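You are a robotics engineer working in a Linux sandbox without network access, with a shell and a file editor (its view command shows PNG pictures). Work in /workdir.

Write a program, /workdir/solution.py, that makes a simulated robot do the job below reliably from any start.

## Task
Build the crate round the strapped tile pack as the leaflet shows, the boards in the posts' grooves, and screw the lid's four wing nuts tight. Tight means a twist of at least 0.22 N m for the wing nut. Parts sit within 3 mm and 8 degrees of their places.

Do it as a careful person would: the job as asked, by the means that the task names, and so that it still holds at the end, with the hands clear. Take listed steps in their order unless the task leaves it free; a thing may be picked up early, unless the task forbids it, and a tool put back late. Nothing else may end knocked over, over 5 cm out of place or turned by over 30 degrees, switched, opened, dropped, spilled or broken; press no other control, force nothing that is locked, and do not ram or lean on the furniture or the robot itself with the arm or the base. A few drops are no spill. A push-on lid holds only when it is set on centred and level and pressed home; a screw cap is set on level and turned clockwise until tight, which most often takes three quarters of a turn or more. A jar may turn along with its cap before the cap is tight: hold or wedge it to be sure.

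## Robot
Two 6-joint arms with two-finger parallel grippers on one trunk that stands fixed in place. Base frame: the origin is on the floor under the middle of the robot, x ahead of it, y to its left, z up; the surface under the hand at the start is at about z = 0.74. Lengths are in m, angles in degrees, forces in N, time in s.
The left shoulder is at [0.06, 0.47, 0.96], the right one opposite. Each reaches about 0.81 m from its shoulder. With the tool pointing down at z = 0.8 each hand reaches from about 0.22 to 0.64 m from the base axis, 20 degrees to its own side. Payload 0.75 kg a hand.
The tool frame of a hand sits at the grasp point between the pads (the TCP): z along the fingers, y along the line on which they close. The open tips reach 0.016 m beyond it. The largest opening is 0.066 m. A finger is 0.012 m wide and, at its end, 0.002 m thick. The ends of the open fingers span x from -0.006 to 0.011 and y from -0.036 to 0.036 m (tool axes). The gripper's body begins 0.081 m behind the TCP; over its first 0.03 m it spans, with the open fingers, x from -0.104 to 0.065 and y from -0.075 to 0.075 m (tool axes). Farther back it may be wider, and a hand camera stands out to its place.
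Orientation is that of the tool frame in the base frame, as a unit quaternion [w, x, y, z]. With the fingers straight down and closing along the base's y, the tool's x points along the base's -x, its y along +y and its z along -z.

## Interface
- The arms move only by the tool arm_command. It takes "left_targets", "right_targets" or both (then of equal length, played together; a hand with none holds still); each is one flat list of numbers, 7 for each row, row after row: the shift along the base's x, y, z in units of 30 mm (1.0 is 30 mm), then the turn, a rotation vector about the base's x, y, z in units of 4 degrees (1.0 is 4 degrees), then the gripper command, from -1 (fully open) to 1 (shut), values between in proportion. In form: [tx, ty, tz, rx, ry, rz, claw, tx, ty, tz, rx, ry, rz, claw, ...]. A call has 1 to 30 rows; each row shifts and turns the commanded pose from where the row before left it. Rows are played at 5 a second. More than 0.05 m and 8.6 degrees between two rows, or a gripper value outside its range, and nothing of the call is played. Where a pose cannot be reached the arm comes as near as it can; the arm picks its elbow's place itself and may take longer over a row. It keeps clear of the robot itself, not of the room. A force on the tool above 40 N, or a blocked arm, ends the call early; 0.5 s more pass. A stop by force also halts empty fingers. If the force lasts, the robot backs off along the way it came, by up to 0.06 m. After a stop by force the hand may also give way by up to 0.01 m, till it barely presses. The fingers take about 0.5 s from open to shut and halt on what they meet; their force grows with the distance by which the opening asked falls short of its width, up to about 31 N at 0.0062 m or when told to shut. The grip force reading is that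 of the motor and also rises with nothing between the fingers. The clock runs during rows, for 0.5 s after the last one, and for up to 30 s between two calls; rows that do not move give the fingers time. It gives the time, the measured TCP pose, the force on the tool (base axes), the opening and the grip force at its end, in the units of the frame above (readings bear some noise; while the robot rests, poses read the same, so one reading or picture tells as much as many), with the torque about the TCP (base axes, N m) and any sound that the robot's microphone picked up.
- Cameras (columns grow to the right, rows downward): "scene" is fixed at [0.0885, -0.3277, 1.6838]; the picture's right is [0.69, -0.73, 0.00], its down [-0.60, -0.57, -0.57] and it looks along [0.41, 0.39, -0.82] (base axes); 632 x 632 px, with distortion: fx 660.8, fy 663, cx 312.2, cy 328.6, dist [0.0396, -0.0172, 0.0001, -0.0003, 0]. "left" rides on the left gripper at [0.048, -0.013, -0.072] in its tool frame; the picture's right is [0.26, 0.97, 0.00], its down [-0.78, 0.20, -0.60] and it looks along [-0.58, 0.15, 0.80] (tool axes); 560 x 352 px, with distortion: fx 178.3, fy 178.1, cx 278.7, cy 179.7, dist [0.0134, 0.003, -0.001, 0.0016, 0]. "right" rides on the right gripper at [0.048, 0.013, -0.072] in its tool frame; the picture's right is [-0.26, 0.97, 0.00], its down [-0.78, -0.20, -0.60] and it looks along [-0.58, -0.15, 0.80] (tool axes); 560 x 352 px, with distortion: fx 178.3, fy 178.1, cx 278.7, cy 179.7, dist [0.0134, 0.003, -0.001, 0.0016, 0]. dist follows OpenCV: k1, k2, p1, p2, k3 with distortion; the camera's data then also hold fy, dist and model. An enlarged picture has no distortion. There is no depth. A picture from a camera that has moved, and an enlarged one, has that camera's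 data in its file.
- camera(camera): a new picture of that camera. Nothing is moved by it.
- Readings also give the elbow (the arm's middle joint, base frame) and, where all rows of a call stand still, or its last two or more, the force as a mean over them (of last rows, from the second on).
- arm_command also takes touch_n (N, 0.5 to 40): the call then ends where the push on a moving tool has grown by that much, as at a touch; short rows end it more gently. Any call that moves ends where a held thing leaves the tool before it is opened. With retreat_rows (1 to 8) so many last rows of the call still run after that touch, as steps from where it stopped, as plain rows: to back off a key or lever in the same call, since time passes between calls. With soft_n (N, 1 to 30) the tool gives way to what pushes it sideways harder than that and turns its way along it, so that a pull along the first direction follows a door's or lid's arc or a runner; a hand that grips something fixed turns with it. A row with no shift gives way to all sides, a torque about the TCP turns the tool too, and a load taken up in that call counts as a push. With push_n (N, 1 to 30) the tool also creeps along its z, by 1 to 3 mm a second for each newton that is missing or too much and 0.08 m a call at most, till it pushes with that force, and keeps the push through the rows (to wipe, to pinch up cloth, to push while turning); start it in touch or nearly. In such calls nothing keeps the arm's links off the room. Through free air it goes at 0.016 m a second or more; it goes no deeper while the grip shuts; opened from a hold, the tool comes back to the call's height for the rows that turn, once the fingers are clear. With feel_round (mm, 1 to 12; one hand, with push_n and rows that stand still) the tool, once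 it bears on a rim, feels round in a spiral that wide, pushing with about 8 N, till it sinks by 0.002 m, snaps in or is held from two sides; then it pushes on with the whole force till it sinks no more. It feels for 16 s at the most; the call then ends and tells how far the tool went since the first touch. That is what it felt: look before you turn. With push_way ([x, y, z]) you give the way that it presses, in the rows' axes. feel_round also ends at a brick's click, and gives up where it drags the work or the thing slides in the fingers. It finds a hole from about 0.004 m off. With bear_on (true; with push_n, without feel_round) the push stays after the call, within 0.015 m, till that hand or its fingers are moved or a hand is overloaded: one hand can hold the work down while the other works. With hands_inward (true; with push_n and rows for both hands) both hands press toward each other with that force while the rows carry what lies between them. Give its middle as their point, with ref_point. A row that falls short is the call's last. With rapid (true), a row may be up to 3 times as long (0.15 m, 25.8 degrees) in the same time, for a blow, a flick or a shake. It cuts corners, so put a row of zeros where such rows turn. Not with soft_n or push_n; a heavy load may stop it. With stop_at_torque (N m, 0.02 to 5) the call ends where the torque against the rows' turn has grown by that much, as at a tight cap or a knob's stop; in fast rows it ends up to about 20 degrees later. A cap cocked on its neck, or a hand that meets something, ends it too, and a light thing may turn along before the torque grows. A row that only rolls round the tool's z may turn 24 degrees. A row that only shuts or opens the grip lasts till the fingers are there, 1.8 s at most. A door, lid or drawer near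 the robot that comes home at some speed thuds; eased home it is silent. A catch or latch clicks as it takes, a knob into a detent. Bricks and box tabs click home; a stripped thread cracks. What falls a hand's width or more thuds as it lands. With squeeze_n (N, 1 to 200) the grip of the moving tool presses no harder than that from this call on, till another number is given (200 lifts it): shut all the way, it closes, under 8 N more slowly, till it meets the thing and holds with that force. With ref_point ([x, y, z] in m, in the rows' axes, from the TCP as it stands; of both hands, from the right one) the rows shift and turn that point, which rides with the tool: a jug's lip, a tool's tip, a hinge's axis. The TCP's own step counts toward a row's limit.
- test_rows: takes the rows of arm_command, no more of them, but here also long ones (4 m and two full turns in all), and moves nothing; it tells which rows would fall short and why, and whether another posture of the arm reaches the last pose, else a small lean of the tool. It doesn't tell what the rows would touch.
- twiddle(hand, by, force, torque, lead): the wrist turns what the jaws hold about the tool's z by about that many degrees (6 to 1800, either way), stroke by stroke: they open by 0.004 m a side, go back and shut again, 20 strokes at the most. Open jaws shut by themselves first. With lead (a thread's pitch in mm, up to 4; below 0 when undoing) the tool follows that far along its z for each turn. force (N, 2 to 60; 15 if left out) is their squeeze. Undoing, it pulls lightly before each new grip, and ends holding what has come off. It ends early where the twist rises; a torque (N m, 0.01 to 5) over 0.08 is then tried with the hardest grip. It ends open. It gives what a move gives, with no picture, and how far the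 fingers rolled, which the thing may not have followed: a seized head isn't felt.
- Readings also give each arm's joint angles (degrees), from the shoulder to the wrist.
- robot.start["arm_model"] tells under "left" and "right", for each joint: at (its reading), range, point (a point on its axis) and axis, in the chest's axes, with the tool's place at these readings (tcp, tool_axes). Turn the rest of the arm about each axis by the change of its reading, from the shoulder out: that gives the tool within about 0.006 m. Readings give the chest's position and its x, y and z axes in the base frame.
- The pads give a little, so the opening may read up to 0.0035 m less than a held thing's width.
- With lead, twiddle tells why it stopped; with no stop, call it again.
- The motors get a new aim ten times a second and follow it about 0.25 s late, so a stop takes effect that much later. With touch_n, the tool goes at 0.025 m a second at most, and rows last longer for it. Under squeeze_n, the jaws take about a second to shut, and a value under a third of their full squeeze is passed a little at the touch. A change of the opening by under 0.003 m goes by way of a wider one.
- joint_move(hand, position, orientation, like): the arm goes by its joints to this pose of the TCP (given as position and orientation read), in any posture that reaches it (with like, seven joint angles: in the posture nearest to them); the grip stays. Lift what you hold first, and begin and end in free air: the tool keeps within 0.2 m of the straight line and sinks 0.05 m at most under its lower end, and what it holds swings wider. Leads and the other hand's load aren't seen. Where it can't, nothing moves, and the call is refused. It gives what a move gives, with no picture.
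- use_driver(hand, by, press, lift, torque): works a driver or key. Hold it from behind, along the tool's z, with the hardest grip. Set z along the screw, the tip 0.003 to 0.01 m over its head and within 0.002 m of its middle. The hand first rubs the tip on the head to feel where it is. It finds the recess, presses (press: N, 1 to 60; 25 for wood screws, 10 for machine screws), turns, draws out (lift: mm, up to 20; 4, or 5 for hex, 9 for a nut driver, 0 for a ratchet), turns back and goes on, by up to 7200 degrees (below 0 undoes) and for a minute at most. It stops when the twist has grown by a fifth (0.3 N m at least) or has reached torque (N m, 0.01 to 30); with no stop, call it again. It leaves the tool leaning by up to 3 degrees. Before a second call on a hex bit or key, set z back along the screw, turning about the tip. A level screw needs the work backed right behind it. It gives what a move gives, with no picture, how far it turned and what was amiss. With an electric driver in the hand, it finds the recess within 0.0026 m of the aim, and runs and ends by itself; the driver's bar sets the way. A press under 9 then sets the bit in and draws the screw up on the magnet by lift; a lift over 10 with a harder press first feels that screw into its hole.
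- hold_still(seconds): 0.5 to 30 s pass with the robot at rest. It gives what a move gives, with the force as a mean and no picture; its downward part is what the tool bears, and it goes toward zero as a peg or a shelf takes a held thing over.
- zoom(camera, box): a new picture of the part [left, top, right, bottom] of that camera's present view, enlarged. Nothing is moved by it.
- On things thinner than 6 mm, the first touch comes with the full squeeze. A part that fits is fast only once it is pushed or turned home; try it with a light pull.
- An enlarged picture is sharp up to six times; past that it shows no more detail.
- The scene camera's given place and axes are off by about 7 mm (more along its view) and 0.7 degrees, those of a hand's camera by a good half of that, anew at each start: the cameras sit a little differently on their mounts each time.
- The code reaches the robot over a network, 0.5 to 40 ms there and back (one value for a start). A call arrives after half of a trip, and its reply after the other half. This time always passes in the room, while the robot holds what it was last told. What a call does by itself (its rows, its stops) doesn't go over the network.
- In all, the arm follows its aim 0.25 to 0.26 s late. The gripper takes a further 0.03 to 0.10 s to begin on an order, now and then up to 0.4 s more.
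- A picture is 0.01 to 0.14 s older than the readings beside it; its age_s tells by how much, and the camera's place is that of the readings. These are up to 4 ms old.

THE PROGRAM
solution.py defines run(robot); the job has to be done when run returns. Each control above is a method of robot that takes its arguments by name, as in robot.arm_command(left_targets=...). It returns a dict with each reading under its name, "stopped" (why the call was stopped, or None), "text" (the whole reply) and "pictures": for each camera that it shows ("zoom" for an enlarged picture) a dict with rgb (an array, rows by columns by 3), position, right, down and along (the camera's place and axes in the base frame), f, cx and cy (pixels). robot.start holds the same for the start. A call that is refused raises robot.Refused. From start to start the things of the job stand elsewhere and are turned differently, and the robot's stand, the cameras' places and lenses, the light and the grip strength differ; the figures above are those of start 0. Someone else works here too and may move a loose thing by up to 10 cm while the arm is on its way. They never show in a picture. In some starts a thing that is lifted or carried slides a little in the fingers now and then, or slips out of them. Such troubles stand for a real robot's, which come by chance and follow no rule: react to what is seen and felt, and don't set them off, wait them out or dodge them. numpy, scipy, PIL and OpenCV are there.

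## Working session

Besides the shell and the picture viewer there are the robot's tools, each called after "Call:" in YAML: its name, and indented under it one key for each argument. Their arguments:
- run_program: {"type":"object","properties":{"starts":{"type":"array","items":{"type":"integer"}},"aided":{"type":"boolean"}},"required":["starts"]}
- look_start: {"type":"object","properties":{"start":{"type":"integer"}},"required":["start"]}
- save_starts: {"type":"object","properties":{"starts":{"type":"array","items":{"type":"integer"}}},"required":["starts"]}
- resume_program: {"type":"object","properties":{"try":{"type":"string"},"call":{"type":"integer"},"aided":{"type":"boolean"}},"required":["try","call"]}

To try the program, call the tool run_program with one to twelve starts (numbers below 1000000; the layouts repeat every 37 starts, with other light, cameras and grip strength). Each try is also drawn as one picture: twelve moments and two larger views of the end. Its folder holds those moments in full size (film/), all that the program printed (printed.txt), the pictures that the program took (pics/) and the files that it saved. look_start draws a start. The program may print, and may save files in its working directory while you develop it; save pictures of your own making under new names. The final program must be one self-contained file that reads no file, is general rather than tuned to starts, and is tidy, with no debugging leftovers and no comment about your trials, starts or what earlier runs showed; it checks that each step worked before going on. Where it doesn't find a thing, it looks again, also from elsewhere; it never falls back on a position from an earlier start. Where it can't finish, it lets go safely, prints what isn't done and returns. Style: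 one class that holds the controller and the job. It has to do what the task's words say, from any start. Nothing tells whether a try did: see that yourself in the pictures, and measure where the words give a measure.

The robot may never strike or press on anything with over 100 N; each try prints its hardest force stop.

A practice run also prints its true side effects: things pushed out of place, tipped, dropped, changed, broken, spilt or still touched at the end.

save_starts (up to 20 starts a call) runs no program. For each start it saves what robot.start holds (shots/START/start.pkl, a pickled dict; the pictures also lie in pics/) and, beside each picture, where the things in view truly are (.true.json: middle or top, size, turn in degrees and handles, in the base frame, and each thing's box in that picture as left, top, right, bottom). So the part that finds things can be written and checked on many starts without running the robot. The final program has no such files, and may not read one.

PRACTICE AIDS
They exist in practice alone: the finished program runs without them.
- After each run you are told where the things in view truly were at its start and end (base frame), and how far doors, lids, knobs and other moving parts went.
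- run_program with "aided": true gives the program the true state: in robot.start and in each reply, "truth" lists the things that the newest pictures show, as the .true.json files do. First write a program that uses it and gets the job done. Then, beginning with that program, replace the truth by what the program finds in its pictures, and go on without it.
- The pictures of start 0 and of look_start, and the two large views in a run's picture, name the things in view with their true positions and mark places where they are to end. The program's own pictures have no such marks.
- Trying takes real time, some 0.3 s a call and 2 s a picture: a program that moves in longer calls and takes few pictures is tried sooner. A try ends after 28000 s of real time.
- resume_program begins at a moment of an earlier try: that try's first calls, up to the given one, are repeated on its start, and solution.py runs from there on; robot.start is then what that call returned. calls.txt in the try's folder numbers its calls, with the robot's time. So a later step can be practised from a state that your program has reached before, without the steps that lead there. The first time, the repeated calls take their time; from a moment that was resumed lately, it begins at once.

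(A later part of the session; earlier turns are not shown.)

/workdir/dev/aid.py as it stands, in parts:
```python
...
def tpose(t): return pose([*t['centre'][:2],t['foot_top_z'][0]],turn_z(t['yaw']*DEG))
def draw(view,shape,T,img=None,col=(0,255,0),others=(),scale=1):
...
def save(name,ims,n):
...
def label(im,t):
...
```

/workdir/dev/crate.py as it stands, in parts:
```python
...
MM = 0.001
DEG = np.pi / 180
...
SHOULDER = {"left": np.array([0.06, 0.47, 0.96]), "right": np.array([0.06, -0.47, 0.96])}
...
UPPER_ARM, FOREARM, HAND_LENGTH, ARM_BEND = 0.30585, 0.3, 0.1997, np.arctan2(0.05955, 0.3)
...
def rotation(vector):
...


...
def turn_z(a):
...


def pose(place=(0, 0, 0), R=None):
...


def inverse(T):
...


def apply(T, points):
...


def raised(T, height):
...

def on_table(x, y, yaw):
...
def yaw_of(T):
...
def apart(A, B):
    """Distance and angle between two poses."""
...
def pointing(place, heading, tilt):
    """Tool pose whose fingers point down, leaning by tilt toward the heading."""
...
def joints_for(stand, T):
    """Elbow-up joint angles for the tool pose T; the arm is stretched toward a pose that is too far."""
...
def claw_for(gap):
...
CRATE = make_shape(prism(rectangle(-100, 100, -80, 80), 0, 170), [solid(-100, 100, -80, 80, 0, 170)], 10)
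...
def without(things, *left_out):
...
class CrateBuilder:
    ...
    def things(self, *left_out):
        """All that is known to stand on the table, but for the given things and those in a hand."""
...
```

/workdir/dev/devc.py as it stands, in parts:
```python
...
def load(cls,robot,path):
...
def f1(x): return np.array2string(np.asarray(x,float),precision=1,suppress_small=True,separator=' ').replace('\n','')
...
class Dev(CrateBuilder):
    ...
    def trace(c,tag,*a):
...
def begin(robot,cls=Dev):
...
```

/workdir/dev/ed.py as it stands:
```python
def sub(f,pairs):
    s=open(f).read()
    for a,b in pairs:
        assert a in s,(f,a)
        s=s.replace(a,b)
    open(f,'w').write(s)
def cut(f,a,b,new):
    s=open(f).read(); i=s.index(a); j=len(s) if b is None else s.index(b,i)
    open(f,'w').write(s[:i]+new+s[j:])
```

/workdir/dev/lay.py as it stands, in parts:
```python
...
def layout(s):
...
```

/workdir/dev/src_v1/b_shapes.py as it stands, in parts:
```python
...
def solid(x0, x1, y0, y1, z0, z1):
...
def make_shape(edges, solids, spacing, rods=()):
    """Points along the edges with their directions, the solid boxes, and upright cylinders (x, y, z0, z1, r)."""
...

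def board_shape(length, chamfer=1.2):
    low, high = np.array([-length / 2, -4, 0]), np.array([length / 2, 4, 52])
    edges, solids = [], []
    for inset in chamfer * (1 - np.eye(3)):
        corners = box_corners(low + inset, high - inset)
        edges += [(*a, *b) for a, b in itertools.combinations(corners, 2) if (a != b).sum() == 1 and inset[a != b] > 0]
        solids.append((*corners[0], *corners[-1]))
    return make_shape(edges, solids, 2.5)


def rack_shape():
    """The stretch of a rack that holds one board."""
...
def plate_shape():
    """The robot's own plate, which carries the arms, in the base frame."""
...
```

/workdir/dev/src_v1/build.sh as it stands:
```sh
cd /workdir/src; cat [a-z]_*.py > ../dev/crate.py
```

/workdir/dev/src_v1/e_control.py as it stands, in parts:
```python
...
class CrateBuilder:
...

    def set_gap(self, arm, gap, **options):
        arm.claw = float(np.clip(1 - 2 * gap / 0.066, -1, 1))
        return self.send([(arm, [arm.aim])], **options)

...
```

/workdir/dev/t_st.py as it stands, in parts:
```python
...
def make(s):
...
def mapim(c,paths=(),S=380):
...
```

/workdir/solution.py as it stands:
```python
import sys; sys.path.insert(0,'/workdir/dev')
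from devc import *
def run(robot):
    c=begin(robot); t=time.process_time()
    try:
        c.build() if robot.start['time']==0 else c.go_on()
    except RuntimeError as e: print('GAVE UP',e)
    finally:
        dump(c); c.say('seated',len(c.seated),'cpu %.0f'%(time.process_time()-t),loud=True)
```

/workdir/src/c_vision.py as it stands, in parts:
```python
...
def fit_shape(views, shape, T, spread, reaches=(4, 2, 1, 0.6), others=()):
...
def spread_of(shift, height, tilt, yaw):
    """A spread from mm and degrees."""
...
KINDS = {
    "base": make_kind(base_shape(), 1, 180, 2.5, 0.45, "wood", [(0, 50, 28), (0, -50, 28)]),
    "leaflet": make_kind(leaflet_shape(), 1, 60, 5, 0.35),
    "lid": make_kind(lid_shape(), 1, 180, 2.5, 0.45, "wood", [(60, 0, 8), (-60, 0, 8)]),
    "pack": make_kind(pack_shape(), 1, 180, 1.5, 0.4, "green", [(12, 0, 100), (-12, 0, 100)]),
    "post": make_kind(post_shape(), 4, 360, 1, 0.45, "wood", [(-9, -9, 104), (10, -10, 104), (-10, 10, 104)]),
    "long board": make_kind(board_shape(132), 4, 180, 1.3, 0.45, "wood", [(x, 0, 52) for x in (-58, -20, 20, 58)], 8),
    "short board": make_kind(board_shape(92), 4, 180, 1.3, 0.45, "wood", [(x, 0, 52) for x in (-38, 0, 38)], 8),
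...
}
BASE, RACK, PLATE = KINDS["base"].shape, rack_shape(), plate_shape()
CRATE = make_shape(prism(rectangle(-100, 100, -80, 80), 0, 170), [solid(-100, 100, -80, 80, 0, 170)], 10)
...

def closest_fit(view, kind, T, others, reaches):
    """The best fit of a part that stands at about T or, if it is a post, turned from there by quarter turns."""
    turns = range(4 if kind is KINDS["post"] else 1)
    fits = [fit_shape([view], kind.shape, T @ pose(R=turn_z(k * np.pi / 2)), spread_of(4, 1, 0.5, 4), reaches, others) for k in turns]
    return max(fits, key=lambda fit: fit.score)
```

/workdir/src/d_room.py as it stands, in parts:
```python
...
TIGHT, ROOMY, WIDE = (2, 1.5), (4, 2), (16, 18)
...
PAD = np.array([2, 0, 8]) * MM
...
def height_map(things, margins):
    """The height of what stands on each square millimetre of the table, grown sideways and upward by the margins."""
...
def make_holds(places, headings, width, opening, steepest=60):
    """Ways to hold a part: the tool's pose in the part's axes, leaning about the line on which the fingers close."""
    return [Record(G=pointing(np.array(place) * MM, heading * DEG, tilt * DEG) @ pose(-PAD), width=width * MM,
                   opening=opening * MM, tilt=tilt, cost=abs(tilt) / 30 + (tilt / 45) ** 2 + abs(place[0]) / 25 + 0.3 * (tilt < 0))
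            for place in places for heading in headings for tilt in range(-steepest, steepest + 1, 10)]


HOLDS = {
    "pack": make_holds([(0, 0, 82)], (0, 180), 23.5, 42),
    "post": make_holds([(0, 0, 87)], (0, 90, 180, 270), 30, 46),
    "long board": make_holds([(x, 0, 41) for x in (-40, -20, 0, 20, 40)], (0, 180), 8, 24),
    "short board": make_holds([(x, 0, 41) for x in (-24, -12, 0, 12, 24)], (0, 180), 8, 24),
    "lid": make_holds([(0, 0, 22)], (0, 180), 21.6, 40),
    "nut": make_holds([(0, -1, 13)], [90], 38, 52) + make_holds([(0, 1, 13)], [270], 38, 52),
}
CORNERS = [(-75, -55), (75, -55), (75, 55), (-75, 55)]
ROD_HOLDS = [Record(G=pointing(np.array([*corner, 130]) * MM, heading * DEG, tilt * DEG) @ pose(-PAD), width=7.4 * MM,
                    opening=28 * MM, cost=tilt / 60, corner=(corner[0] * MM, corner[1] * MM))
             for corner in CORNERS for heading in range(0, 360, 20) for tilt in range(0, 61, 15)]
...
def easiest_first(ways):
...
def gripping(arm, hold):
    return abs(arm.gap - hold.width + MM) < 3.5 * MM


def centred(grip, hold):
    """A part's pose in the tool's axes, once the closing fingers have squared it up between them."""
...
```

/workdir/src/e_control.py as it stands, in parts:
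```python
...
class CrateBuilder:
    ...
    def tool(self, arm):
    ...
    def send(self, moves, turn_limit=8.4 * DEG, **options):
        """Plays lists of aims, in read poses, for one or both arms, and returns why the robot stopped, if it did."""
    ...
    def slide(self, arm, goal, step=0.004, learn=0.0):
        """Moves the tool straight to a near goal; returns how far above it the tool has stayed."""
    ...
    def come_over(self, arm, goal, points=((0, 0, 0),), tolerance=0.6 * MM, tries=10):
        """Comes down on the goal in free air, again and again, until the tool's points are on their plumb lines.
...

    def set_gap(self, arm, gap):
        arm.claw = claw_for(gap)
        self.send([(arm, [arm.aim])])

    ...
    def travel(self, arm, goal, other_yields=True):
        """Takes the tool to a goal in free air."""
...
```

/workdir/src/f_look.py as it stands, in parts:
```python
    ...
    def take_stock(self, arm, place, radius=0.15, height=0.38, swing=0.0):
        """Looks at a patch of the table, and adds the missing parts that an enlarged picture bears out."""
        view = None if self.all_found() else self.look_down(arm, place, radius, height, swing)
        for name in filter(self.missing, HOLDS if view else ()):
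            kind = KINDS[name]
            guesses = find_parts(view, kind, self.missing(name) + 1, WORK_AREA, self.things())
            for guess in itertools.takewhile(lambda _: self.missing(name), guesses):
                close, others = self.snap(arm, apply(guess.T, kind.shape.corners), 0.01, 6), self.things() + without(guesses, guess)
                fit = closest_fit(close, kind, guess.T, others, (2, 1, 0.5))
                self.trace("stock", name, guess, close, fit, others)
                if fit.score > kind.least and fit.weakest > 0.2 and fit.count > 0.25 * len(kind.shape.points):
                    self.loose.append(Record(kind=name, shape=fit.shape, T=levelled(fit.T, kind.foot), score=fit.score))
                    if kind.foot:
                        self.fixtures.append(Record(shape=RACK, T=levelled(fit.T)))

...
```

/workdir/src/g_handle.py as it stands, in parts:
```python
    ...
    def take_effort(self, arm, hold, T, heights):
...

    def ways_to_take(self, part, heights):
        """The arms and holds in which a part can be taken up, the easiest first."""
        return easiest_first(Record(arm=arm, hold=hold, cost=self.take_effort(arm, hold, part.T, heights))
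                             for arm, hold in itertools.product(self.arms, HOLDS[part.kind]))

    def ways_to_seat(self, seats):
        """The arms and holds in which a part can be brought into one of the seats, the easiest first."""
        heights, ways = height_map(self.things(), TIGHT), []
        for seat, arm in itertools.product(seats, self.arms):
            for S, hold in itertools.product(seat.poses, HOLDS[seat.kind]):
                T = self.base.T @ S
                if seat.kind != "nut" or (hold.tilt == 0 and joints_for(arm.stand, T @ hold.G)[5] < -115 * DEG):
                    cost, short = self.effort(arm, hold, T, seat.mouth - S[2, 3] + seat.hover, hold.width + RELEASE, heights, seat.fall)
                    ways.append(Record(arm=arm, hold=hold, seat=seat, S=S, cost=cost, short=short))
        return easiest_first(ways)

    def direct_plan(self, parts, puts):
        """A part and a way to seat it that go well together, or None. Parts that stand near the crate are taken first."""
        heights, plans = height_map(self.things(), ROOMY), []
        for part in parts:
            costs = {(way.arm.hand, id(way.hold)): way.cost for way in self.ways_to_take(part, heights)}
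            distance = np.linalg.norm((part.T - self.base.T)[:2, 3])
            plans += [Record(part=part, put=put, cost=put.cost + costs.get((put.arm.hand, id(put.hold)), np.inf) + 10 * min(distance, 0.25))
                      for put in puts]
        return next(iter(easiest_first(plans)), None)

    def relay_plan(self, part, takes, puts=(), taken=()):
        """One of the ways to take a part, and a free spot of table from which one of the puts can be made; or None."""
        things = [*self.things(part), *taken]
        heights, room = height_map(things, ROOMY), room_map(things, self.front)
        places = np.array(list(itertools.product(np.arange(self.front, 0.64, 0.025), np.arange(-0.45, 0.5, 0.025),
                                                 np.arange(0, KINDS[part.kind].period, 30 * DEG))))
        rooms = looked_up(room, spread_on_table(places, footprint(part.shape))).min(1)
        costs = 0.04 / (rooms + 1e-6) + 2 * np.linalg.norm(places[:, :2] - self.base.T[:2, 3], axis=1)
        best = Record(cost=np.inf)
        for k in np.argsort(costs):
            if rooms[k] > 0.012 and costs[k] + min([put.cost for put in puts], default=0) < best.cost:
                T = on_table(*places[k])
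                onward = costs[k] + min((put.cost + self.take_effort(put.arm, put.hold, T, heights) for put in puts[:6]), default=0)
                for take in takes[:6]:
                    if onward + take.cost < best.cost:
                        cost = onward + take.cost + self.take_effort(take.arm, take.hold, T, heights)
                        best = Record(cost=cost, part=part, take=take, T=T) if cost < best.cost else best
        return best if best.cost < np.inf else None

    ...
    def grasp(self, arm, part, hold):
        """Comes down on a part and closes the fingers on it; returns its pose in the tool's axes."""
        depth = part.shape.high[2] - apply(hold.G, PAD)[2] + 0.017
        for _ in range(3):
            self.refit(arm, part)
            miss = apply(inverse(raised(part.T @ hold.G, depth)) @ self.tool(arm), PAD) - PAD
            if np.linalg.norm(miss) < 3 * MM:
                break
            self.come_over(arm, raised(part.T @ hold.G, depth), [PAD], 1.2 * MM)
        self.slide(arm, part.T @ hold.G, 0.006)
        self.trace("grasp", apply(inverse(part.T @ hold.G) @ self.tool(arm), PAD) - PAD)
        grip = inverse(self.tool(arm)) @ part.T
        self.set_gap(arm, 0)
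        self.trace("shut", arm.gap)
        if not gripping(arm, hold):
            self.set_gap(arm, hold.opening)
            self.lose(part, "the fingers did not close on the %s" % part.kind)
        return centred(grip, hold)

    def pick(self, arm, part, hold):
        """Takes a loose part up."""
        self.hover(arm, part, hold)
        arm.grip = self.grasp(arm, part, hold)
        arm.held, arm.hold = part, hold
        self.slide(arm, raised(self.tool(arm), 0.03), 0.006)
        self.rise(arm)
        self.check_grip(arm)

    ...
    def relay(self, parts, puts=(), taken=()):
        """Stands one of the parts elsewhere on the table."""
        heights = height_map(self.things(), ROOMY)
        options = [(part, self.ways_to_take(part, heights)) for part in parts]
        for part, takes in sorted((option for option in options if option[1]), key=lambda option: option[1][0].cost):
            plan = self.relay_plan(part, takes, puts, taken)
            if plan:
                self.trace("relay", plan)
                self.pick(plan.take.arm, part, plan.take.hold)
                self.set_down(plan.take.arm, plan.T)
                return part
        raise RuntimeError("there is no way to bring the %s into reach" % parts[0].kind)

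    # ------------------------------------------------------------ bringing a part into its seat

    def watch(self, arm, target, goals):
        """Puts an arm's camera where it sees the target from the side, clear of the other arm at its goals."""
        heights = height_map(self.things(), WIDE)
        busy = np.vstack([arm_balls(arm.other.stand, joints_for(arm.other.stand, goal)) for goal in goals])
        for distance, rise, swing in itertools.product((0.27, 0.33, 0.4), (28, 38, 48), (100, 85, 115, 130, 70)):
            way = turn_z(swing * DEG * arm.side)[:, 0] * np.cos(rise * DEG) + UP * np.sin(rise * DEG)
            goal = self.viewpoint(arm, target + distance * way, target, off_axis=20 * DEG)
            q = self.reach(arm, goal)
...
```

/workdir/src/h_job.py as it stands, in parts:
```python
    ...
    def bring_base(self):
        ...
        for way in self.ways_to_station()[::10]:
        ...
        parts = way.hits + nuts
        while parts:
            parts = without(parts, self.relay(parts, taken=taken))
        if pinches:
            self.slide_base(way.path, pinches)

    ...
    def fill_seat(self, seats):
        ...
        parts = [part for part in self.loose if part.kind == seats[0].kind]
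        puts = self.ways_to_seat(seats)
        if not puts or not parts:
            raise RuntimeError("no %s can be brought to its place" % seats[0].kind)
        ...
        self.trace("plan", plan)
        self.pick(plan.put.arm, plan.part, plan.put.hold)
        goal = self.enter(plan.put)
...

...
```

View /workdir/dev/a.png

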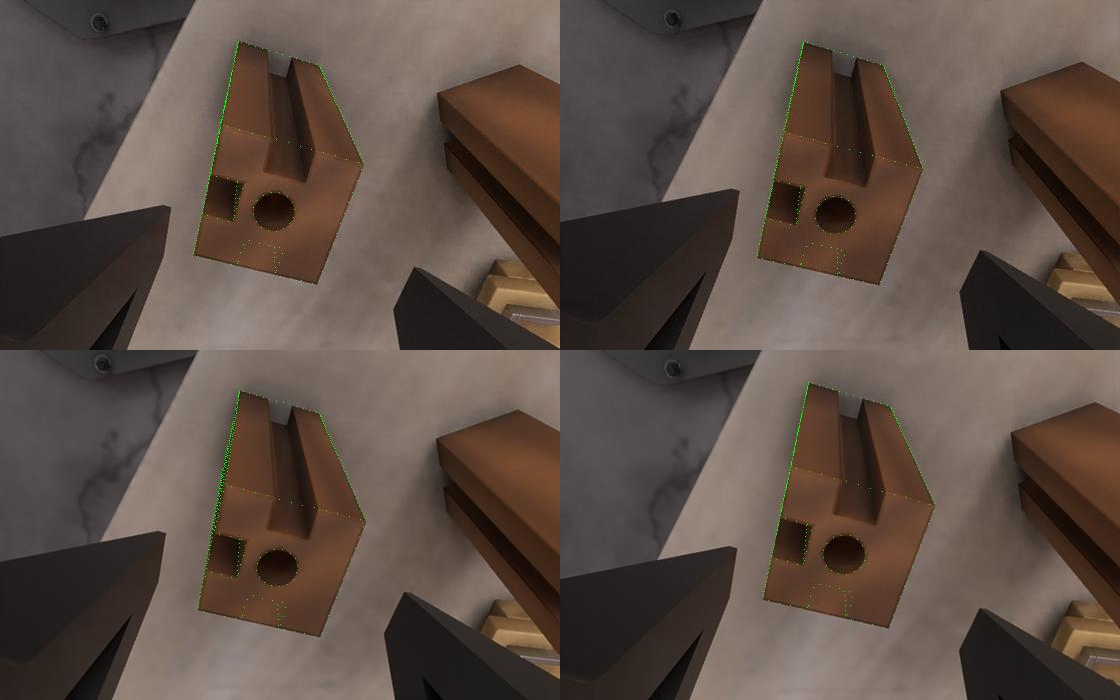

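```bash
cd /workdir/dev; python3 - <<'E'
from ed import *
sub('../src/b_shapes.py',[('''def board_shape(''','''def notches_shape():
    """The edges on a post's top that tell its four sides apart."""
    ends = [(15, -4.6, 8, -4.6), (8, -4.6, 8, 4.6), (8, 4.6, 15, 4.6), (-15, -4.6, -15, 4.6)]
    edges = [edge for x0, y0, x1, y1 in ends for edge in ((x0, y0, 104, x1, y1, 104), (y0, x0, 104, y1, x1, 104))]
    return make_shape(edges, [solid(-15, 15, -15, 15, 102, 104)], 1)


def board_shape(''')])
cut('../src/c_vision.py','def closest_fit',None,'''def closest_fit(view, kind, T, others, reaches):
    """The fit of a part that stands at about T or, if it is a post, is turned from there by quarter turns."""
    fit = fit_shape([view], kind.shape, T, spread_of(4, 1, 0.5, 4), reaches, others)
    if kind is KINDS["post"]:
        turns = [fit.T @ pose(R=turn_z(k * np.pi / 2)) for k in range(4)]
        T = max(turns, key=lambda T: fit_shape([view], NOTCHES, T, spread_of(0.2, 0.2, 0.1, 0.3), (0.6,), others).score)
        fit = fit_shape([view], kind.shape, T, spread_of(2, 1, 0.5, 2), reaches[-2:], others)
    return fit
''')
sub('../src/c_vision.py',[('BASE, RACK, PLATE = KINDS["base"].shape, rack_shape(), plate_shape()','BASE, RACK, PLATE, NOTCHES = KINDS["base"].shape, rack_shape(), plate_shape(), notches_shape()')])
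E
sh ../src/build.sh
cat > t_post.py <<'E'
import sys,glob; from devc import *
from lay import layout
for d in sys.argv[1:]:
    s=int(d.split('start')[1].strip('/'))%37; L=layout(s)
    for f in sorted(glob.glob(d+'/st/*.pkl'),key=lambda f:int(os.path.basename(f)[:-4])):
        r=pickle.load(open(f,'rb'))
        if r['name']!='post': continue
        v=fat(r['close']); k=KINDS['post']
        t=min((t for t in L if t['name']=='grooved post'),key=lambda t:apart(tpose(t),r['T'])[0])
        fit=fit_shape([v],k.shape,r['guess'].T,spread_of(4,1,.5,4),(2,1,.5),r['others'])
        turns=[fit.T@pose(R=turn_z(j*np.pi/2)) for j in range(4)]
        turns.sort(key=lambda T:(yaw_of(T)/DEG-t['yaw']+45)%360)
        fs=[fit_shape([v],NOTCHES,T,spread_of(0.2,0.2,0.1,0.3),(0.6,),r['others']) for T in turns]
        print(f[-7:],'%.0f'%(apart(tpose(t),r['T'])[0]/MM),['%.2f/%d'%(x.score,x.count) for x in fs],'n %.2f'%(fit.count/len(k.shape.points)))
E
python3 t_post.py ../runs/032_start14 ../runs/032_start26; python3 - <<'E'
from devc import *
import glob
ims=[]
for n in (50,51,52,53,62,69,75,88):
    r=pickle.load(open('../runs/032_start14/st/%d.pkl'%n,'rb')); v=fat(r['close'])
    ims.append(label(draw(v,KINDS[r['name']].shape,r['T'],others=r['others']),'%s %.2f/%.2f'%(r['name'],r['score'],r['weakest'])))
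save('a.png',ims,3)
E
```

```text
/60.pkl 12 ['0.86/64', '0.41/64', '0.00/64', '0.45/64'] n 0.50
/61.pkl 12 ['0.87/64', '0.43/64', '0.01/64', '0.46/64'] n 0.22
/86.pkl 10 ['0.89/64', '0.45/64', '0.01/64', '0.44/64'] n 0.36
/95.pkl 11 ['0.88/64', '0.57/64', '0.14/64', '0.44/64'] n 0.59
/98.pkl 10 ['0.74/64', '0.39/64', '0.02/64', '0.36/64'] n 0.36
/50.pkl 150 ['0.22/61', '0.37/64', '0.26/64', '0.09/61'] n 0.36
/51.pkl 170 ['0.15/64', '0.20/64', '0.12/64', '0.02/64'] n 0.32
/58.pkl 4 ['0.88/64', '0.45/64', '0.00/64', '0.43/64'] n 0.52
/59.pkl 5 ['0.87/64', '0.45/64', '0.00/64', '0.43/64'] n 0.57
/66.pkl 4 ['0.85/64', '0.42/64', '0.01/64', '0.44/64'] n 0.56
/67.pkl 4 ['0.78/64', '0.38/64', '0.03/64', '0.43/64'] n 0.32
161.pkl 4 ['0.85/64', '0.45/64', '0.01/64', '0.41/64'] n 0.55
168.pkl 3 ['0.84/64', '0.44/64', '0.01/64', '0.42/64'] n 0.55
175.pkl 4 ['0.85/64', '0.45/64', '0.00/64', '0.42/64'] n 0.56
```

View /workdir/dev/a.png

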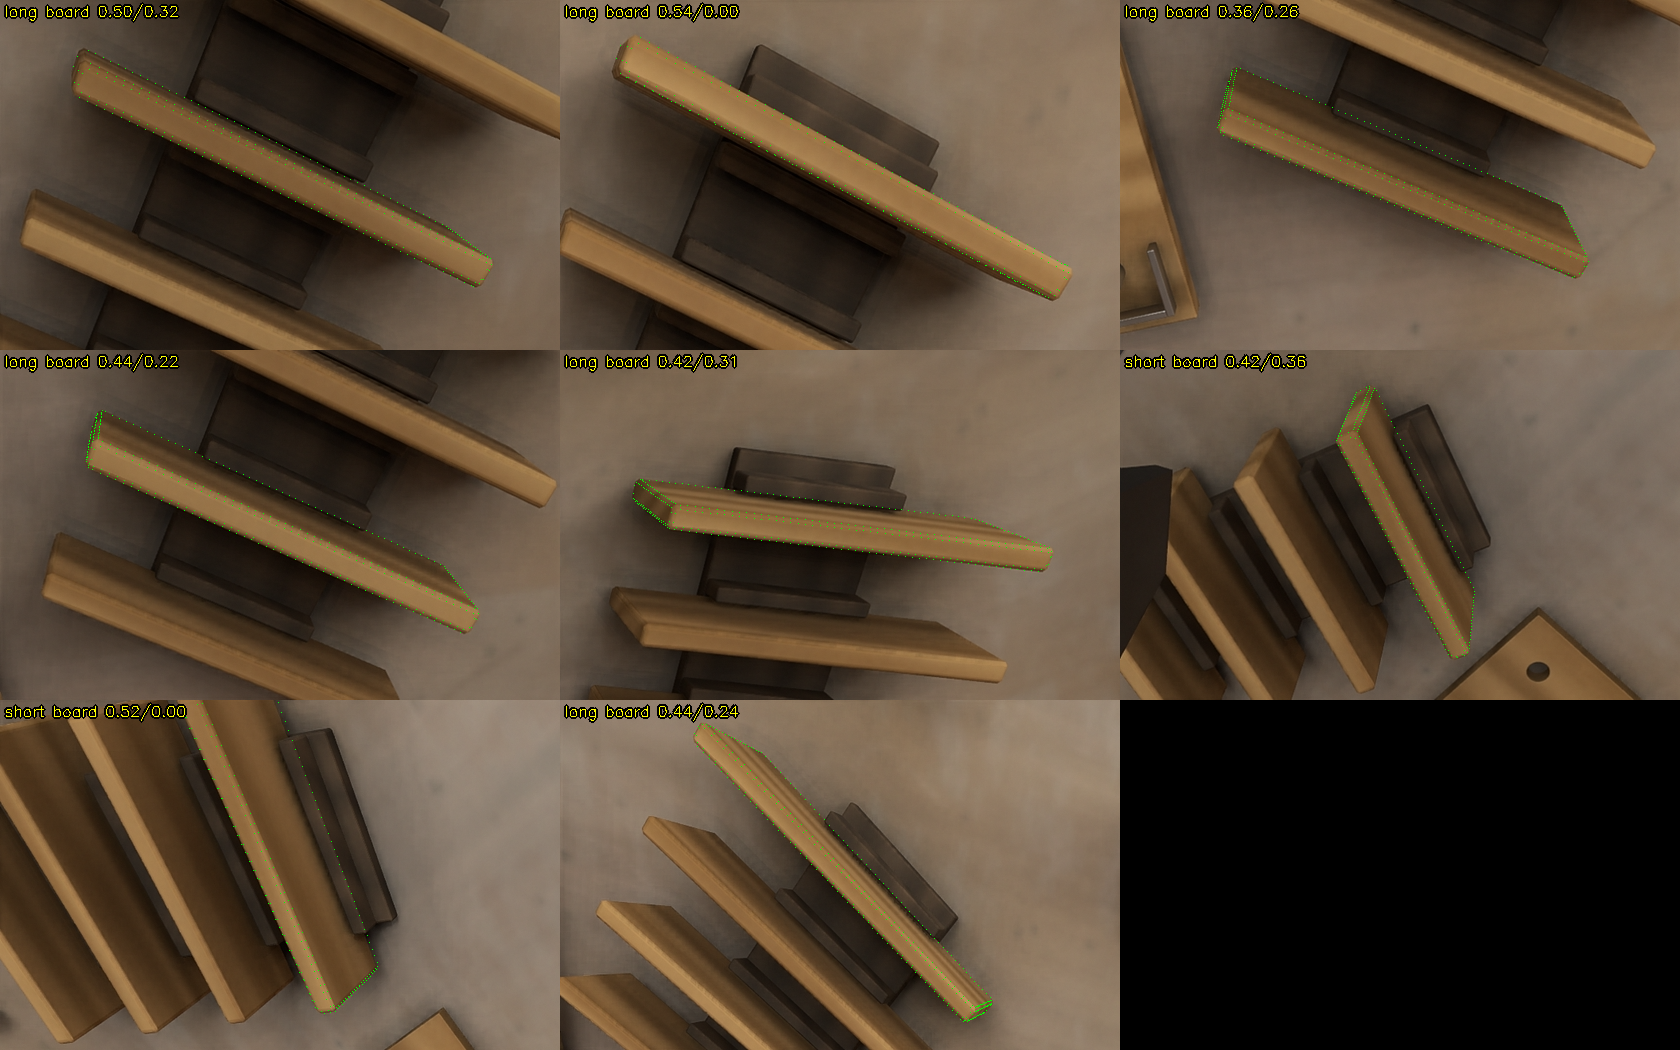

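```bash
cd /workdir/dev; python3 - <<'E'
from ed import *
sub('../src/c_vision.py',[('4, 180, 1.3, 0.45, "wood"','4, 180, 1.3, 0.33, "wood"')])
sub('../src/f_look.py',[('fit.weakest > 0.2 and fit.count > 0.25 *','fit.weakest > 0.18 and fit.count > 0.2 *')])
sub('../src/d_room.py',[('''    "nut": make_holds([(0, -1, 13)], [90], 38, 52) + make_holds([(0, 1, 13)], [270], 38, 52),
''','''    "nut": (make_holds([(0, -1, 13)], [90], 38, 52) + make_holds([(0, 1, 13)], [270], 38, 52)
            + make_holds([(-15.5, 0, 16.5), (15.5, 0, 16.5)], (0, 180), 4.2, 26)),
'''),('return abs(arm.gap - hold.width + MM) < 3.5 * MM','return arm.gap > 1.2 * MM and abs(arm.gap - hold.width + MM) < 3.5 * MM')])
sub('../src/g_handle.py',[('(hold.tilt == 0 and joints_for','(hold.tilt == 0 and hold.width > 0.03 and joints_for')])
E
sh ../src/build.sh
cat > t_reach.py <<'E'
from t_st import *
for s in range(37):
    c=make(s); h=height_map(c.things(),ROOMY); out=[]
    for p in c.loose:
        p0=p.T
        w=c.ways_to_take(p,h); d=min(np.linalg.norm((p.T-a.stand)[:2,3]) for a in c.arms)
        p.T=pose([0.015,0,0])@p0; w2=c.ways_to_take(p,height_map(c.things(),ROOMY)); p.T=p0
        if not w or not w2 or d>0.63: out.append('%s %.3f %s %s'%(p.kind,d,w and '%.1f'%w[0].cost,w2 and '%.1f'%w2[0].cost))
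    print(s,sum(p.kind=='nut' for p in c.loose),out)
E
python3 t_reach.py
```

```text
0 1 ['long board 0.492 1.5 []', 'long board 0.530 0.0 []', 'long board 0.568 0.4 []', 'long board 0.605 2.5 []']
1 1 ['long board 0.390 0.0 []', 'long board 0.430 0.0 []', 'long board 0.469 0.0 []']
2 1 ['long board 0.463 0.0 []', 'long board 0.499 0.0 []', 'long board 0.536 0.0 []', 'nut 0.330 [] []']
3 1 ['post 0.641 1.4 1.4', 'post 0.708 2.9 3.2', 'long board 0.471 0.0 []', 'long board 0.508 0.0 []', 'long board 0.545 0.0 []', 'lid 0.611 [] []']
4 1 ['post 0.658 1.7 2.2', 'long board 0.467 0.0 []', 'long board 0.507 0.0 []', 'long board 0.547 0.0 []', 'long board 0.587 1.3 []']
5 1 ['long board 0.543 0.0 []', 'long board 0.579 0.7 []', 'long board 0.615 2.6 []', 'long board 0.652 [] []']
6 1 ['post 0.695 3.5 3.9', 'long board 0.418 0.0 []', 'long board 0.453 0.0 []', 'long board 0.488 0.0 []', 'lid 0.639 1.6 1.9']
7 1 ['post 0.631 1.5 1.6', 'long board 0.416 0.0 []', 'long board 0.450 0.0 []', 'long board 0.485 0.0 []']
8 1 ['post 0.652 2.1 2.5', 'long board 0.471 0.0 []', 'long board 0.510 0.0 []', 'long board 0.550 0.0 []', 'long board 0.590 1.8 []']
9 1 ['long board 0.422 0.0 []', 'long board 0.453 0.0 []', 'long board 0.484 0.0 []']
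10 1 ['long board 0.430 0.0 []', 'long board 0.455 0.0 []', 'long board 0.483 0.0 []']
11 1 ['post 0.692 4.0 4.5', 'long board 0.435 0.0 []', 'long board 0.463 0.0 []', 'long board 0.493 0.0 []']
12 1 ['long board 0.330 0.0 []', 'long board 0.365 0.0 []', 'long board 0.401 0.0 []']
13 1 ['long board 0.388 0.0 []', 'long board 0.425 0.0 []', 'long board 0.462 0.0 []']
14 1 ['long board 0.435 0.0 []', 'long board 0.473 0.0 []', 'long board 0.511 0.0 []', 'nut 0.675 3.3 4.4']
15 1 ['long board 0.451 0.0 []', 'long board 0.491 0.0 []', 'long board 0.530 0.0 []']
16 1 ['long board 0.410 0.0 []', 'long board 0.450 0.0 []', 'long board 0.489 0.0 []']
17 1 ['long board 0.399 0.0 []', 'long board 0.424 0.0 []', 'long board 0.451 0.0 []']
18 1 ['post 0.646 1.5 1.7', 'long board 0.388 0.0 []', 'long board 0.424 0.0 []', 'long board 0.460 0.0 []']
19 1 ['long board 0.350 0.0 []', 'long board 0.388 0.0 []', 'long board 0.427 0.0 []']
20 1 ['post 0.710 3.2 3.5', 'long board 0.467 0.0 []', 'long board 0.498 0.0 []', 'long board 0.531 0.0 []']
21 1 ['long board 0.580 0.4 []', 'long board 0.602 0.9 []', 'long board 0.625 1.4 []', 'long board 0.650 2.2 2.8']
22 1 ['post 0.717 4.2 5.3', 'long board 0.533 0.0 []', 'long board 0.569 0.4 []', 'long board 0.604 1.8 []', 'long board 0.641 [] []']
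23 2 ['long board 0.264 0.0 []', 'long board 0.304 0.0 []', 'long board 0.344 0.0 []']
24 1 ['long board 0.441 0.0 []', 'long board 0.477 0.0 []', 'long board 0.514 0.0 []', 'nut 0.633 1.5 1.8']
25 1 ['post 0.696 [] []', 'long board 0.446 0.0 []', 'long board 0.478 0.0 []', 'long board 0.512 0.0 []', 'lid 0.652 [] []']
26 1 ['long board 0.465 0.0 []', 'long board 0.496 0.0 []', 'long board 0.528 0.0 []', 'short board 0.340 0.0 []', 'short board 0.342 0.0 []', 'short board 0.349 0.0 []']
27 1 ['long board 0.377 0.0 []', 'long board 0.410 0.0 []', 'long board 0.444 0.0 []']
28 1 ['long board 0.444 0.0 []', 'long board 0.478 0.0 []', 'long board 0.514 0.0 []']
29 1 ['long board 0.435 0.0 []', 'long board 0.453 0.0 []', 'long board 0.474 0.0 []']
30 1 ['long board 0.563 0.2 []', 'long board 0.593 0.9 []', 'long board 0.624 1.9 []', 'long board 0.657 4.1 []', 'nut 0.640 1.7 2.2']
31 1 ['long board 0.382 0.0 []', 'long board 0.406 0.0 []', 'long board 0.431 0.0 []']
32 1 ['pack 0.537 [] []', 'long board 0.627 1.6 []', 'long board 0.653 2.5 []', 'long board 0.682 4.2 []', 'long board 0.710 [] []']
33 1 ['long board 0.419 0.0 []', 'long board 0.455 0.0 []', 'long board 0.491 0.0 []']
34 1 ['long board 0.467 0.0 []', 'long board 0.500 0.0 []', 'long board 0.533 0.0 []']
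35 1 ['long board 0.447 0.0 []', 'long board 0.485 0.0 []', 'long board 0.524 0.0 []']
36 1 ['long board 0.564 0.3 []', 'long board 0.602 2.0 []', 'long board 0.640 [] []', 'long board 0.678 [] []']
```

```bash
cd /workdir/dev; cat > t_reach.py <<'E'
from t_st import *
ims=[]
for s in range(37):
    c=make(s); out=[]
    for t in c.things():
        if t.shape is not PLATE: t.T=pose([float(sys.argv[1]),0,0])@t.T
    c0=mapim(c); c.base.T=on_table(0.1,0,0)
    while c.loose:
        h=height_map(c.things(),ROOMY); ok=[(p,c.ways_to_take(p,h)) for p in c.loose]; ok=[(p,w) for p,w in ok if w]
        if not ok: break
        c.loose=without(c.loose,*[p for p,w in ok])
    for p in c.loose:
        out.append('%s %s'%(p.kind,[f1(apply(inverse(p.T),a.stand[:3,3])[:2]/MM) for a in c.arms]))
    if out: print(s,out); ims.append(label(c0,str(s)))
save('a.png',ims,3)
E
python3 t_reach.py 0.012
```

```text
3 ["lid ['[761.5 467.6]', '[-169.4  598.4]']"]
4 ["long board ['[  36.3 -597.3]', '[ 901.5 -230. ]']"]
5 ["long board ['[-239.7 -619. ]', '[ 699.7 -651.8]']"]
8 ["long board ['[ -47.5 -599.1]', '[ 841.3 -293.1]']"]
22 ["long board ['[-253.5 -600.7]', '[ 686.3 -617.1]']"]
25 ["post ['[-510.2  490. ]', '[-831.7 -393.3]']", "lid ['[543.3 668.1]', '[-387.5  537.3]']"]
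32 ["long board ['[-486.1 -533.5]', '[ 379.2 -900.8]']"]
36 ["long board ['[-189.1 -622.2]', '[ 723.  -394.8]']", "long board ['[-188.4 -662.2]', '[ 723.7 -434.8]']"]
```

View /workdir/dev/a.png

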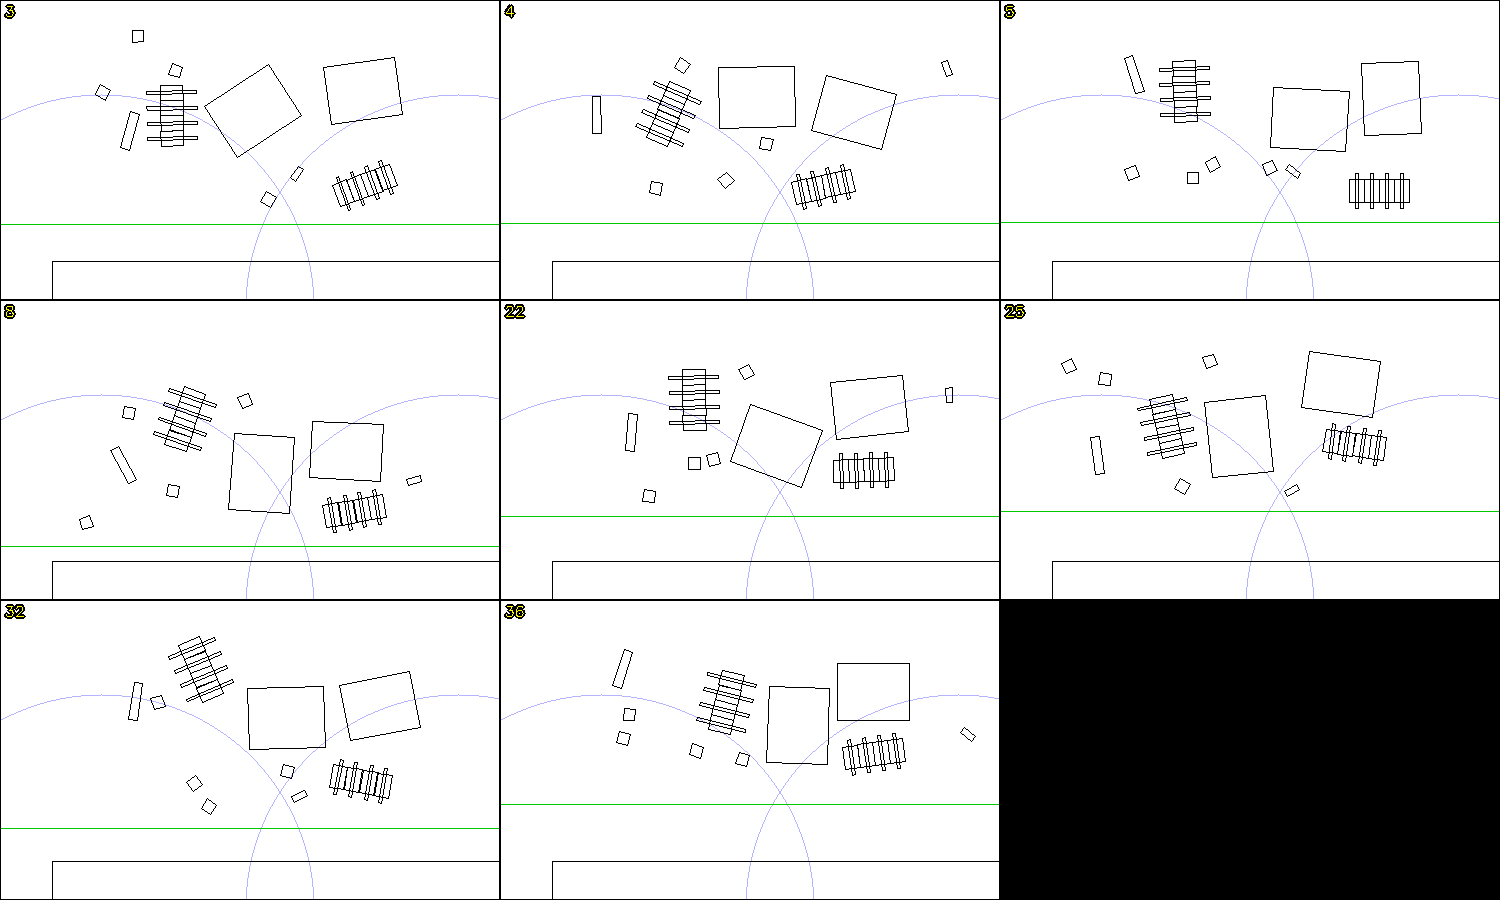

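```bash
cd /workdir/dev; python3 - <<'E'
import pickle
s=pickle.load(open('/workdir/shots/0/start.pkl','rb'))
for j in s['arm_model']['left']['joints'] if 'joints' in s['arm_model']['left'] else [s['arm_model']['left']]: print(j)
E
grep -n "33\b" kin.py | head; grep -rn "test_rows" /workdir/runs/*/solution.py | head
```

```text
{'at': [31.45, 8.32, 0.0, 82.1, -0.01, 90.22, 31.35], 'range': [[-175.0, 175.0], [-104.0, 70.0], [0.0, 0.0], [2.0, 178.0], [-175.0, 175.0], [-105.0, 126.0], [-175.0, 175.0]], 'point': [[0.06, 0.47, -0.048], [0.06, 0.47, 0.0], [0.06, 0.47, 0.0], [0.1473, 0.4166, 0.2882], [0.3179, 0.3123, 0.2867], [0.4033, 0.2601, 0.286], [0.4023, 0.2607, 0.1813]], 'axis': [[0.0, 0.0, -1.0], [0.5217, 0.8531, 0.0], [0.0, 0.0, 0.0], [0.5217, 0.8531, 0.0], [-0.8531, 0.5217, 0.0074], [0.5217, 0.8531, 0.0003], [0.0095, -0.0061, 0.9999]], 'slides': [False, False, False, False, False, False, False], 'tcp': [0.4014, 0.2613, 0.0863], 'tool_axes': [[-1.0, 0.0008, 0.0087], [0.0009, 1.0, 0.0061], [-0.0087, 0.0061, -0.9999]]}
/workdir/runs/004_start7/solution.py:29:    t=time.time(); r=robot.test_rows(left_targets=[12,0,0,0,0,0,-1]); print(time.time()-t, r['text'])
/workdir/runs/004_start7/solution.py:30:    t=time.time(); r=robot.test_rows(left_targets=[2,0,0,0,0,0,-1]); print(time.time()-t, r['text'])
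```

```bash
cd /workdir; sed -n 20,40p runs/004_start7/solution.py; cut -c1-400 runs/004_start7/printed.txt | tail -20; grep -l "33" runs/0*/solution.py | head; grep -n "elbow\|q\[2\]" runs/00[5-9]*/solution.py runs/01[0-2]*/solution.py | cut -c1-200| head
```

```text
    for i in range(8): cmd(left_targets=[0,0,-1/30,0,0,0,-1])
    cmd(left_targets=[0,0,0,0,0,0,-1]*30)
    t=time.time(); r=robot.camera(camera='left'); print(time.time()-t, r['text'])
    t=time.time(); r=robot.camera(camera='scene'); print(time.time()-t, r['text'])
    t=time.time(); r=robot.zoom(camera='left',box=[140,0,420,280]); print(time.time()-t, r['text'], r['pictures']['zoom']['rgb'].shape)
    t=time.time(); r=robot.zoom(camera='left',box=[0,0,560,352]); print(time.time()-t, r['text'], r['pictures']['zoom']['rgb'].shape)
    t=time.time(); r=robot.zoom(camera='left',box=[200,100,360,200]); print(time.time()-t, r['text'], r['pictures']['zoom']['rgb'].shape)
    t=time.time(); r=robot.zoom(camera='scene',box=[200,100,360,200]); print(time.time()-t, r['text'], r['pictures']['zoom']['rgb'].shape)
    t=time.time(); r=robot.hold_still(seconds=10); print(time.time()-t, r['text'])
    t=time.time(); r=robot.test_rows(left_targets=[12,0,0,0,0,0,-1]); print(time.time()-t, r['text'])
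    t=time.time(); r=robot.test_rows(left_targets=[2,0,0,0,0,0,-1]); print(time.time()-t, r['text'])
left_contact_force: [5.5, -2.0, 0.7]
left_mean force: [6.42, -2.3, 1.18]
left_ft_torque: [0.04, 0.09, 0.02]
left_finger_gap: 0.066
left_grip_force: 0.1
left_joint angles: [19.0, -12.3, 0.0, 112.5, 0.1, 80.8, 19.0]
left_elbow: [0.0562, 0.4703, 1.2641]
right_position: [0.3229, -0.3861, 1.0258]
right_orientation: [-0.008, 0.001, 1.0, 0.001]
right_contact_force: [3.7, 0.8, -0.5]
right_mean force: [3.33, 1.23, -0.51]
right_ft_torque: [0.02, 0.0, -0.03]
right_finger_gap: 0.066
right_grip_force: 0.2
right_joint angles: [17.4, -14.7, 0.0, 112.3, 0.3, 83.3, 17.4]
right_elbow: [0.0403, -0.4761, 1.2658]
chest position: [0.0, -0.0, 0.9598]
chest axes: [[1.0, 0.0, 0.0], [0.0, 1.0, 0.0], [0.0, 0.0, 1.0]]
0.878352165222168 left hand would fall short: row 1 (row 1: the arm is stretched; short by 0.089 m and 0.0 degrees; no clear posture reaches the last pose from here)
0.11918783187866211 every row is in reach
runs/003_start7/solution.py
runs/014_start1/solution.py
runs/014_start20/solution.py
runs/014_start25/solution.py
runs/014_start3/solution.py
runs/014_start30/solution.py
runs/014_start33/solution.py
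runs/014_start36/solution.py
runs/014_start6/solution.py
runs/005_start13/solution.py:27:            if q is None or T[2,3]<0.94 or q[2]<D(25) or not D(25)<q[4]<D(120) or abs(q[3])>D(70): continue
runs/005_start8/solution.py:27:            if q is None or T[2,3]<0.94 or q[2]<D(25) or not D(25)<q[4]<D(120) or abs(q[3])>D(70): continue
```

```bash
cd /workdir/dev; python3 - <<'E'
from ed import *
sub('../src/d_room.py',[('''opening=opening * MM, tilt=tilt, cost=abs(tilt) / 30 + (tilt / 45) ** 2 + abs(place[0]) / 25 + 0.3 * (tilt < 0))
            for place in places for heading in headings for tilt in range(-steepest, steepest + 1, 10)]
''','''opening=opening * MM, tilt=tilt, square=None, cost=abs(tilt) / 30 + (tilt / 45) ** 2 + abs(place[0]) / 25 + 0.3 * (tilt < 0))
            for place in places for heading in headings for tilt in range(-steepest, steepest + 1, 10)]


def aslant(hold, angle):
    """A hold that leans sideways by some degrees, for a part that is too far for the square one."""
    return Record(G=hold.G @ pose(PAD) @ pose(R=rotation([angle * DEG, 0, 0])) @ pose(-PAD), width=hold.width, tilt=hold.tilt,
                  opening=hold.opening + abs(angle) * 0.35 * MM, square=hold, cost=hold.cost + abs(angle) / 4)
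'''),('opening=28 * MM, cost=tilt / 60,','opening=28 * MM, square=None, cost=tilt / 60,')])
cut('../src/g_handle.py','    def ways_to_take','    def ways_to_seat','''    def ways_to_take(self, part, heights):
        """The arms and holds in which a part can be taken up, the easiest first."""
        holds, alone = HOLDS[part.kind], height_map([part, *self.fixtures], ROOMY)
        if all(self.take_effort(arm, hold, part.T, alone) > 4 for arm, hold in itertools.product(self.arms, holds)):
            holds = holds + [aslant(hold, side * angle) for hold in holds for side in (-1, 1) for angle in (4, 8, 13, 19, 26)]
        return easiest_first(Record(arm=arm, hold=hold, cost=self.take_effort(arm, hold, part.T, heights))
                             for arm, hold in itertools.product(self.arms, holds))

''')
sub('../src/g_handle.py',[('''            costs = {(way.arm.hand, id(way.hold)): way.cost for way in self.ways_to_take(part, heights)}
            distance = np.linalg.norm((part.T - self.base.T)[:2, 3])
            plans += [Record(part=part, put=put, cost=put.cost + costs.get((put.arm.hand, id(put.hold)), np.inf) + 10 * min(distance, 0.25))
                      for put in puts]
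''','''            distance = min(np.linalg.norm((part.T - self.base.T)[:2, 3]), 0.25)
            plans += [Record(part=part, take=take, put=put, cost=take.cost + put.cost + 10 * distance)
                      for take in self.ways_to_take(part, heights) for put in puts
                      if take.arm is put.arm and (take.hold.square or take.hold) is put.hold]
'''),
('cost = onward + take.cost + self.take_effort(take.arm, take.hold, T, heights)','cost = onward + take.cost + self.take_effort(take.arm, take.hold.square or take.hold, T, heights)'),
('''        self.set_gap(arm, 0)
        self.trace("shut", arm.gap)
''','''        if hold.square:
            self.set_gap(arm, 0, squeeze_n=6)
            self.trace("shut", arm.gap)
            self.slide(arm, raised(self.tool(arm), 0.022), 0.004)
        self.set_gap(arm, 0, squeeze_n=200)
        self.trace("shut", arm.gap)
'''),('return centred(grip, hold)\n','return centred(grip, hold.square or hold)\n'),
('arm.held, arm.hold = part, hold\n','arm.held, arm.hold = part, hold.square or hold\n'),
('''        raise RuntimeError("there is no way to bring the %s into reach" % parts[0].kind)
''','''        raise RuntimeError("there is no way to bring the %s into reach" % parts[0].kind)

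    def make_room(self, parts):
        """Stands other parts aside until the fingers can get at one of the given ones."""
        for count, part in itertools.product(range(4), parts):
            near = sorted(without(self.loose, part), key=lambda other: apart(other.T, part.T)[0])[:count]
            if self.ways_to_take(part, height_map(self.things(*near), ROOMY)):
                while near:
                    near = without(near, self.relay(near, taken=[Record(shape=CRATE, T=part.T)]))
                return
''')])
sub('../src/e_control.py',[('''    def set_gap(self, arm, gap):
        arm.claw = claw_for(gap)
        self.send([(arm, [arm.aim])])''','''    def set_gap(self, arm, gap, **options):
        arm.claw = claw_for(gap)
        self.send([(arm, [arm.aim])], **options)''')])
sub('../src/h_job.py',[('''        puts = self.ways_to_seat(seats)
''','''        self.make_room(parts)
        puts = self.ways_to_seat(seats)
'''),('self.pick(plan.put.arm, plan.part, plan.put.hold)','self.pick(plan.take.arm, plan.part, plan.take.hold)'),
('''        while parts:
            parts = without(''','''        while parts:
            self.make_room(parts)
            parts = without(''')])
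E
sh ../src/build.sh; python3 t_reach.py 0.012
cp ../solution.py whole.py
cat > ../solution.py <<'E'
import sys; sys.path.insert(0,'/workdir/dev')
from devc import *
def run(robot):
    c=begin(robot); arm=c.arms[0]; c.base.T=None
    c.travel(arm,pointing([0.55,0.47,0.98],0,0))
    for q2 in (40,33,28,24,20,17,14,12):
        d=np.sqrt(UPPER_ARM**2+FOREARM**2+2*UPPER_ARM*FOREARM*np.cos(q2*DEG-ARM_BEND))
        g=pointing([0.06+np.sqrt(d*d-0.2197**2),0.47,0.98],0,0)
        c.come_over(arm,g,tries=4)
        print(q2,f1(arm.read/DEG),f1((c.tool(arm)-g)[:3,3]/MM),'aim',f1(joints_for(pose(SHOULDER['left']),arm.aim)/DEG),c.robot.last['text'][:100].replace('\n',' '))
E
```

```text
3 ["lid ['[761.5 467.6]', '[-169.4  598.4]']"]
25 ["lid ['[543.3 668.1]', '[-387.5  537.3]']"]
```

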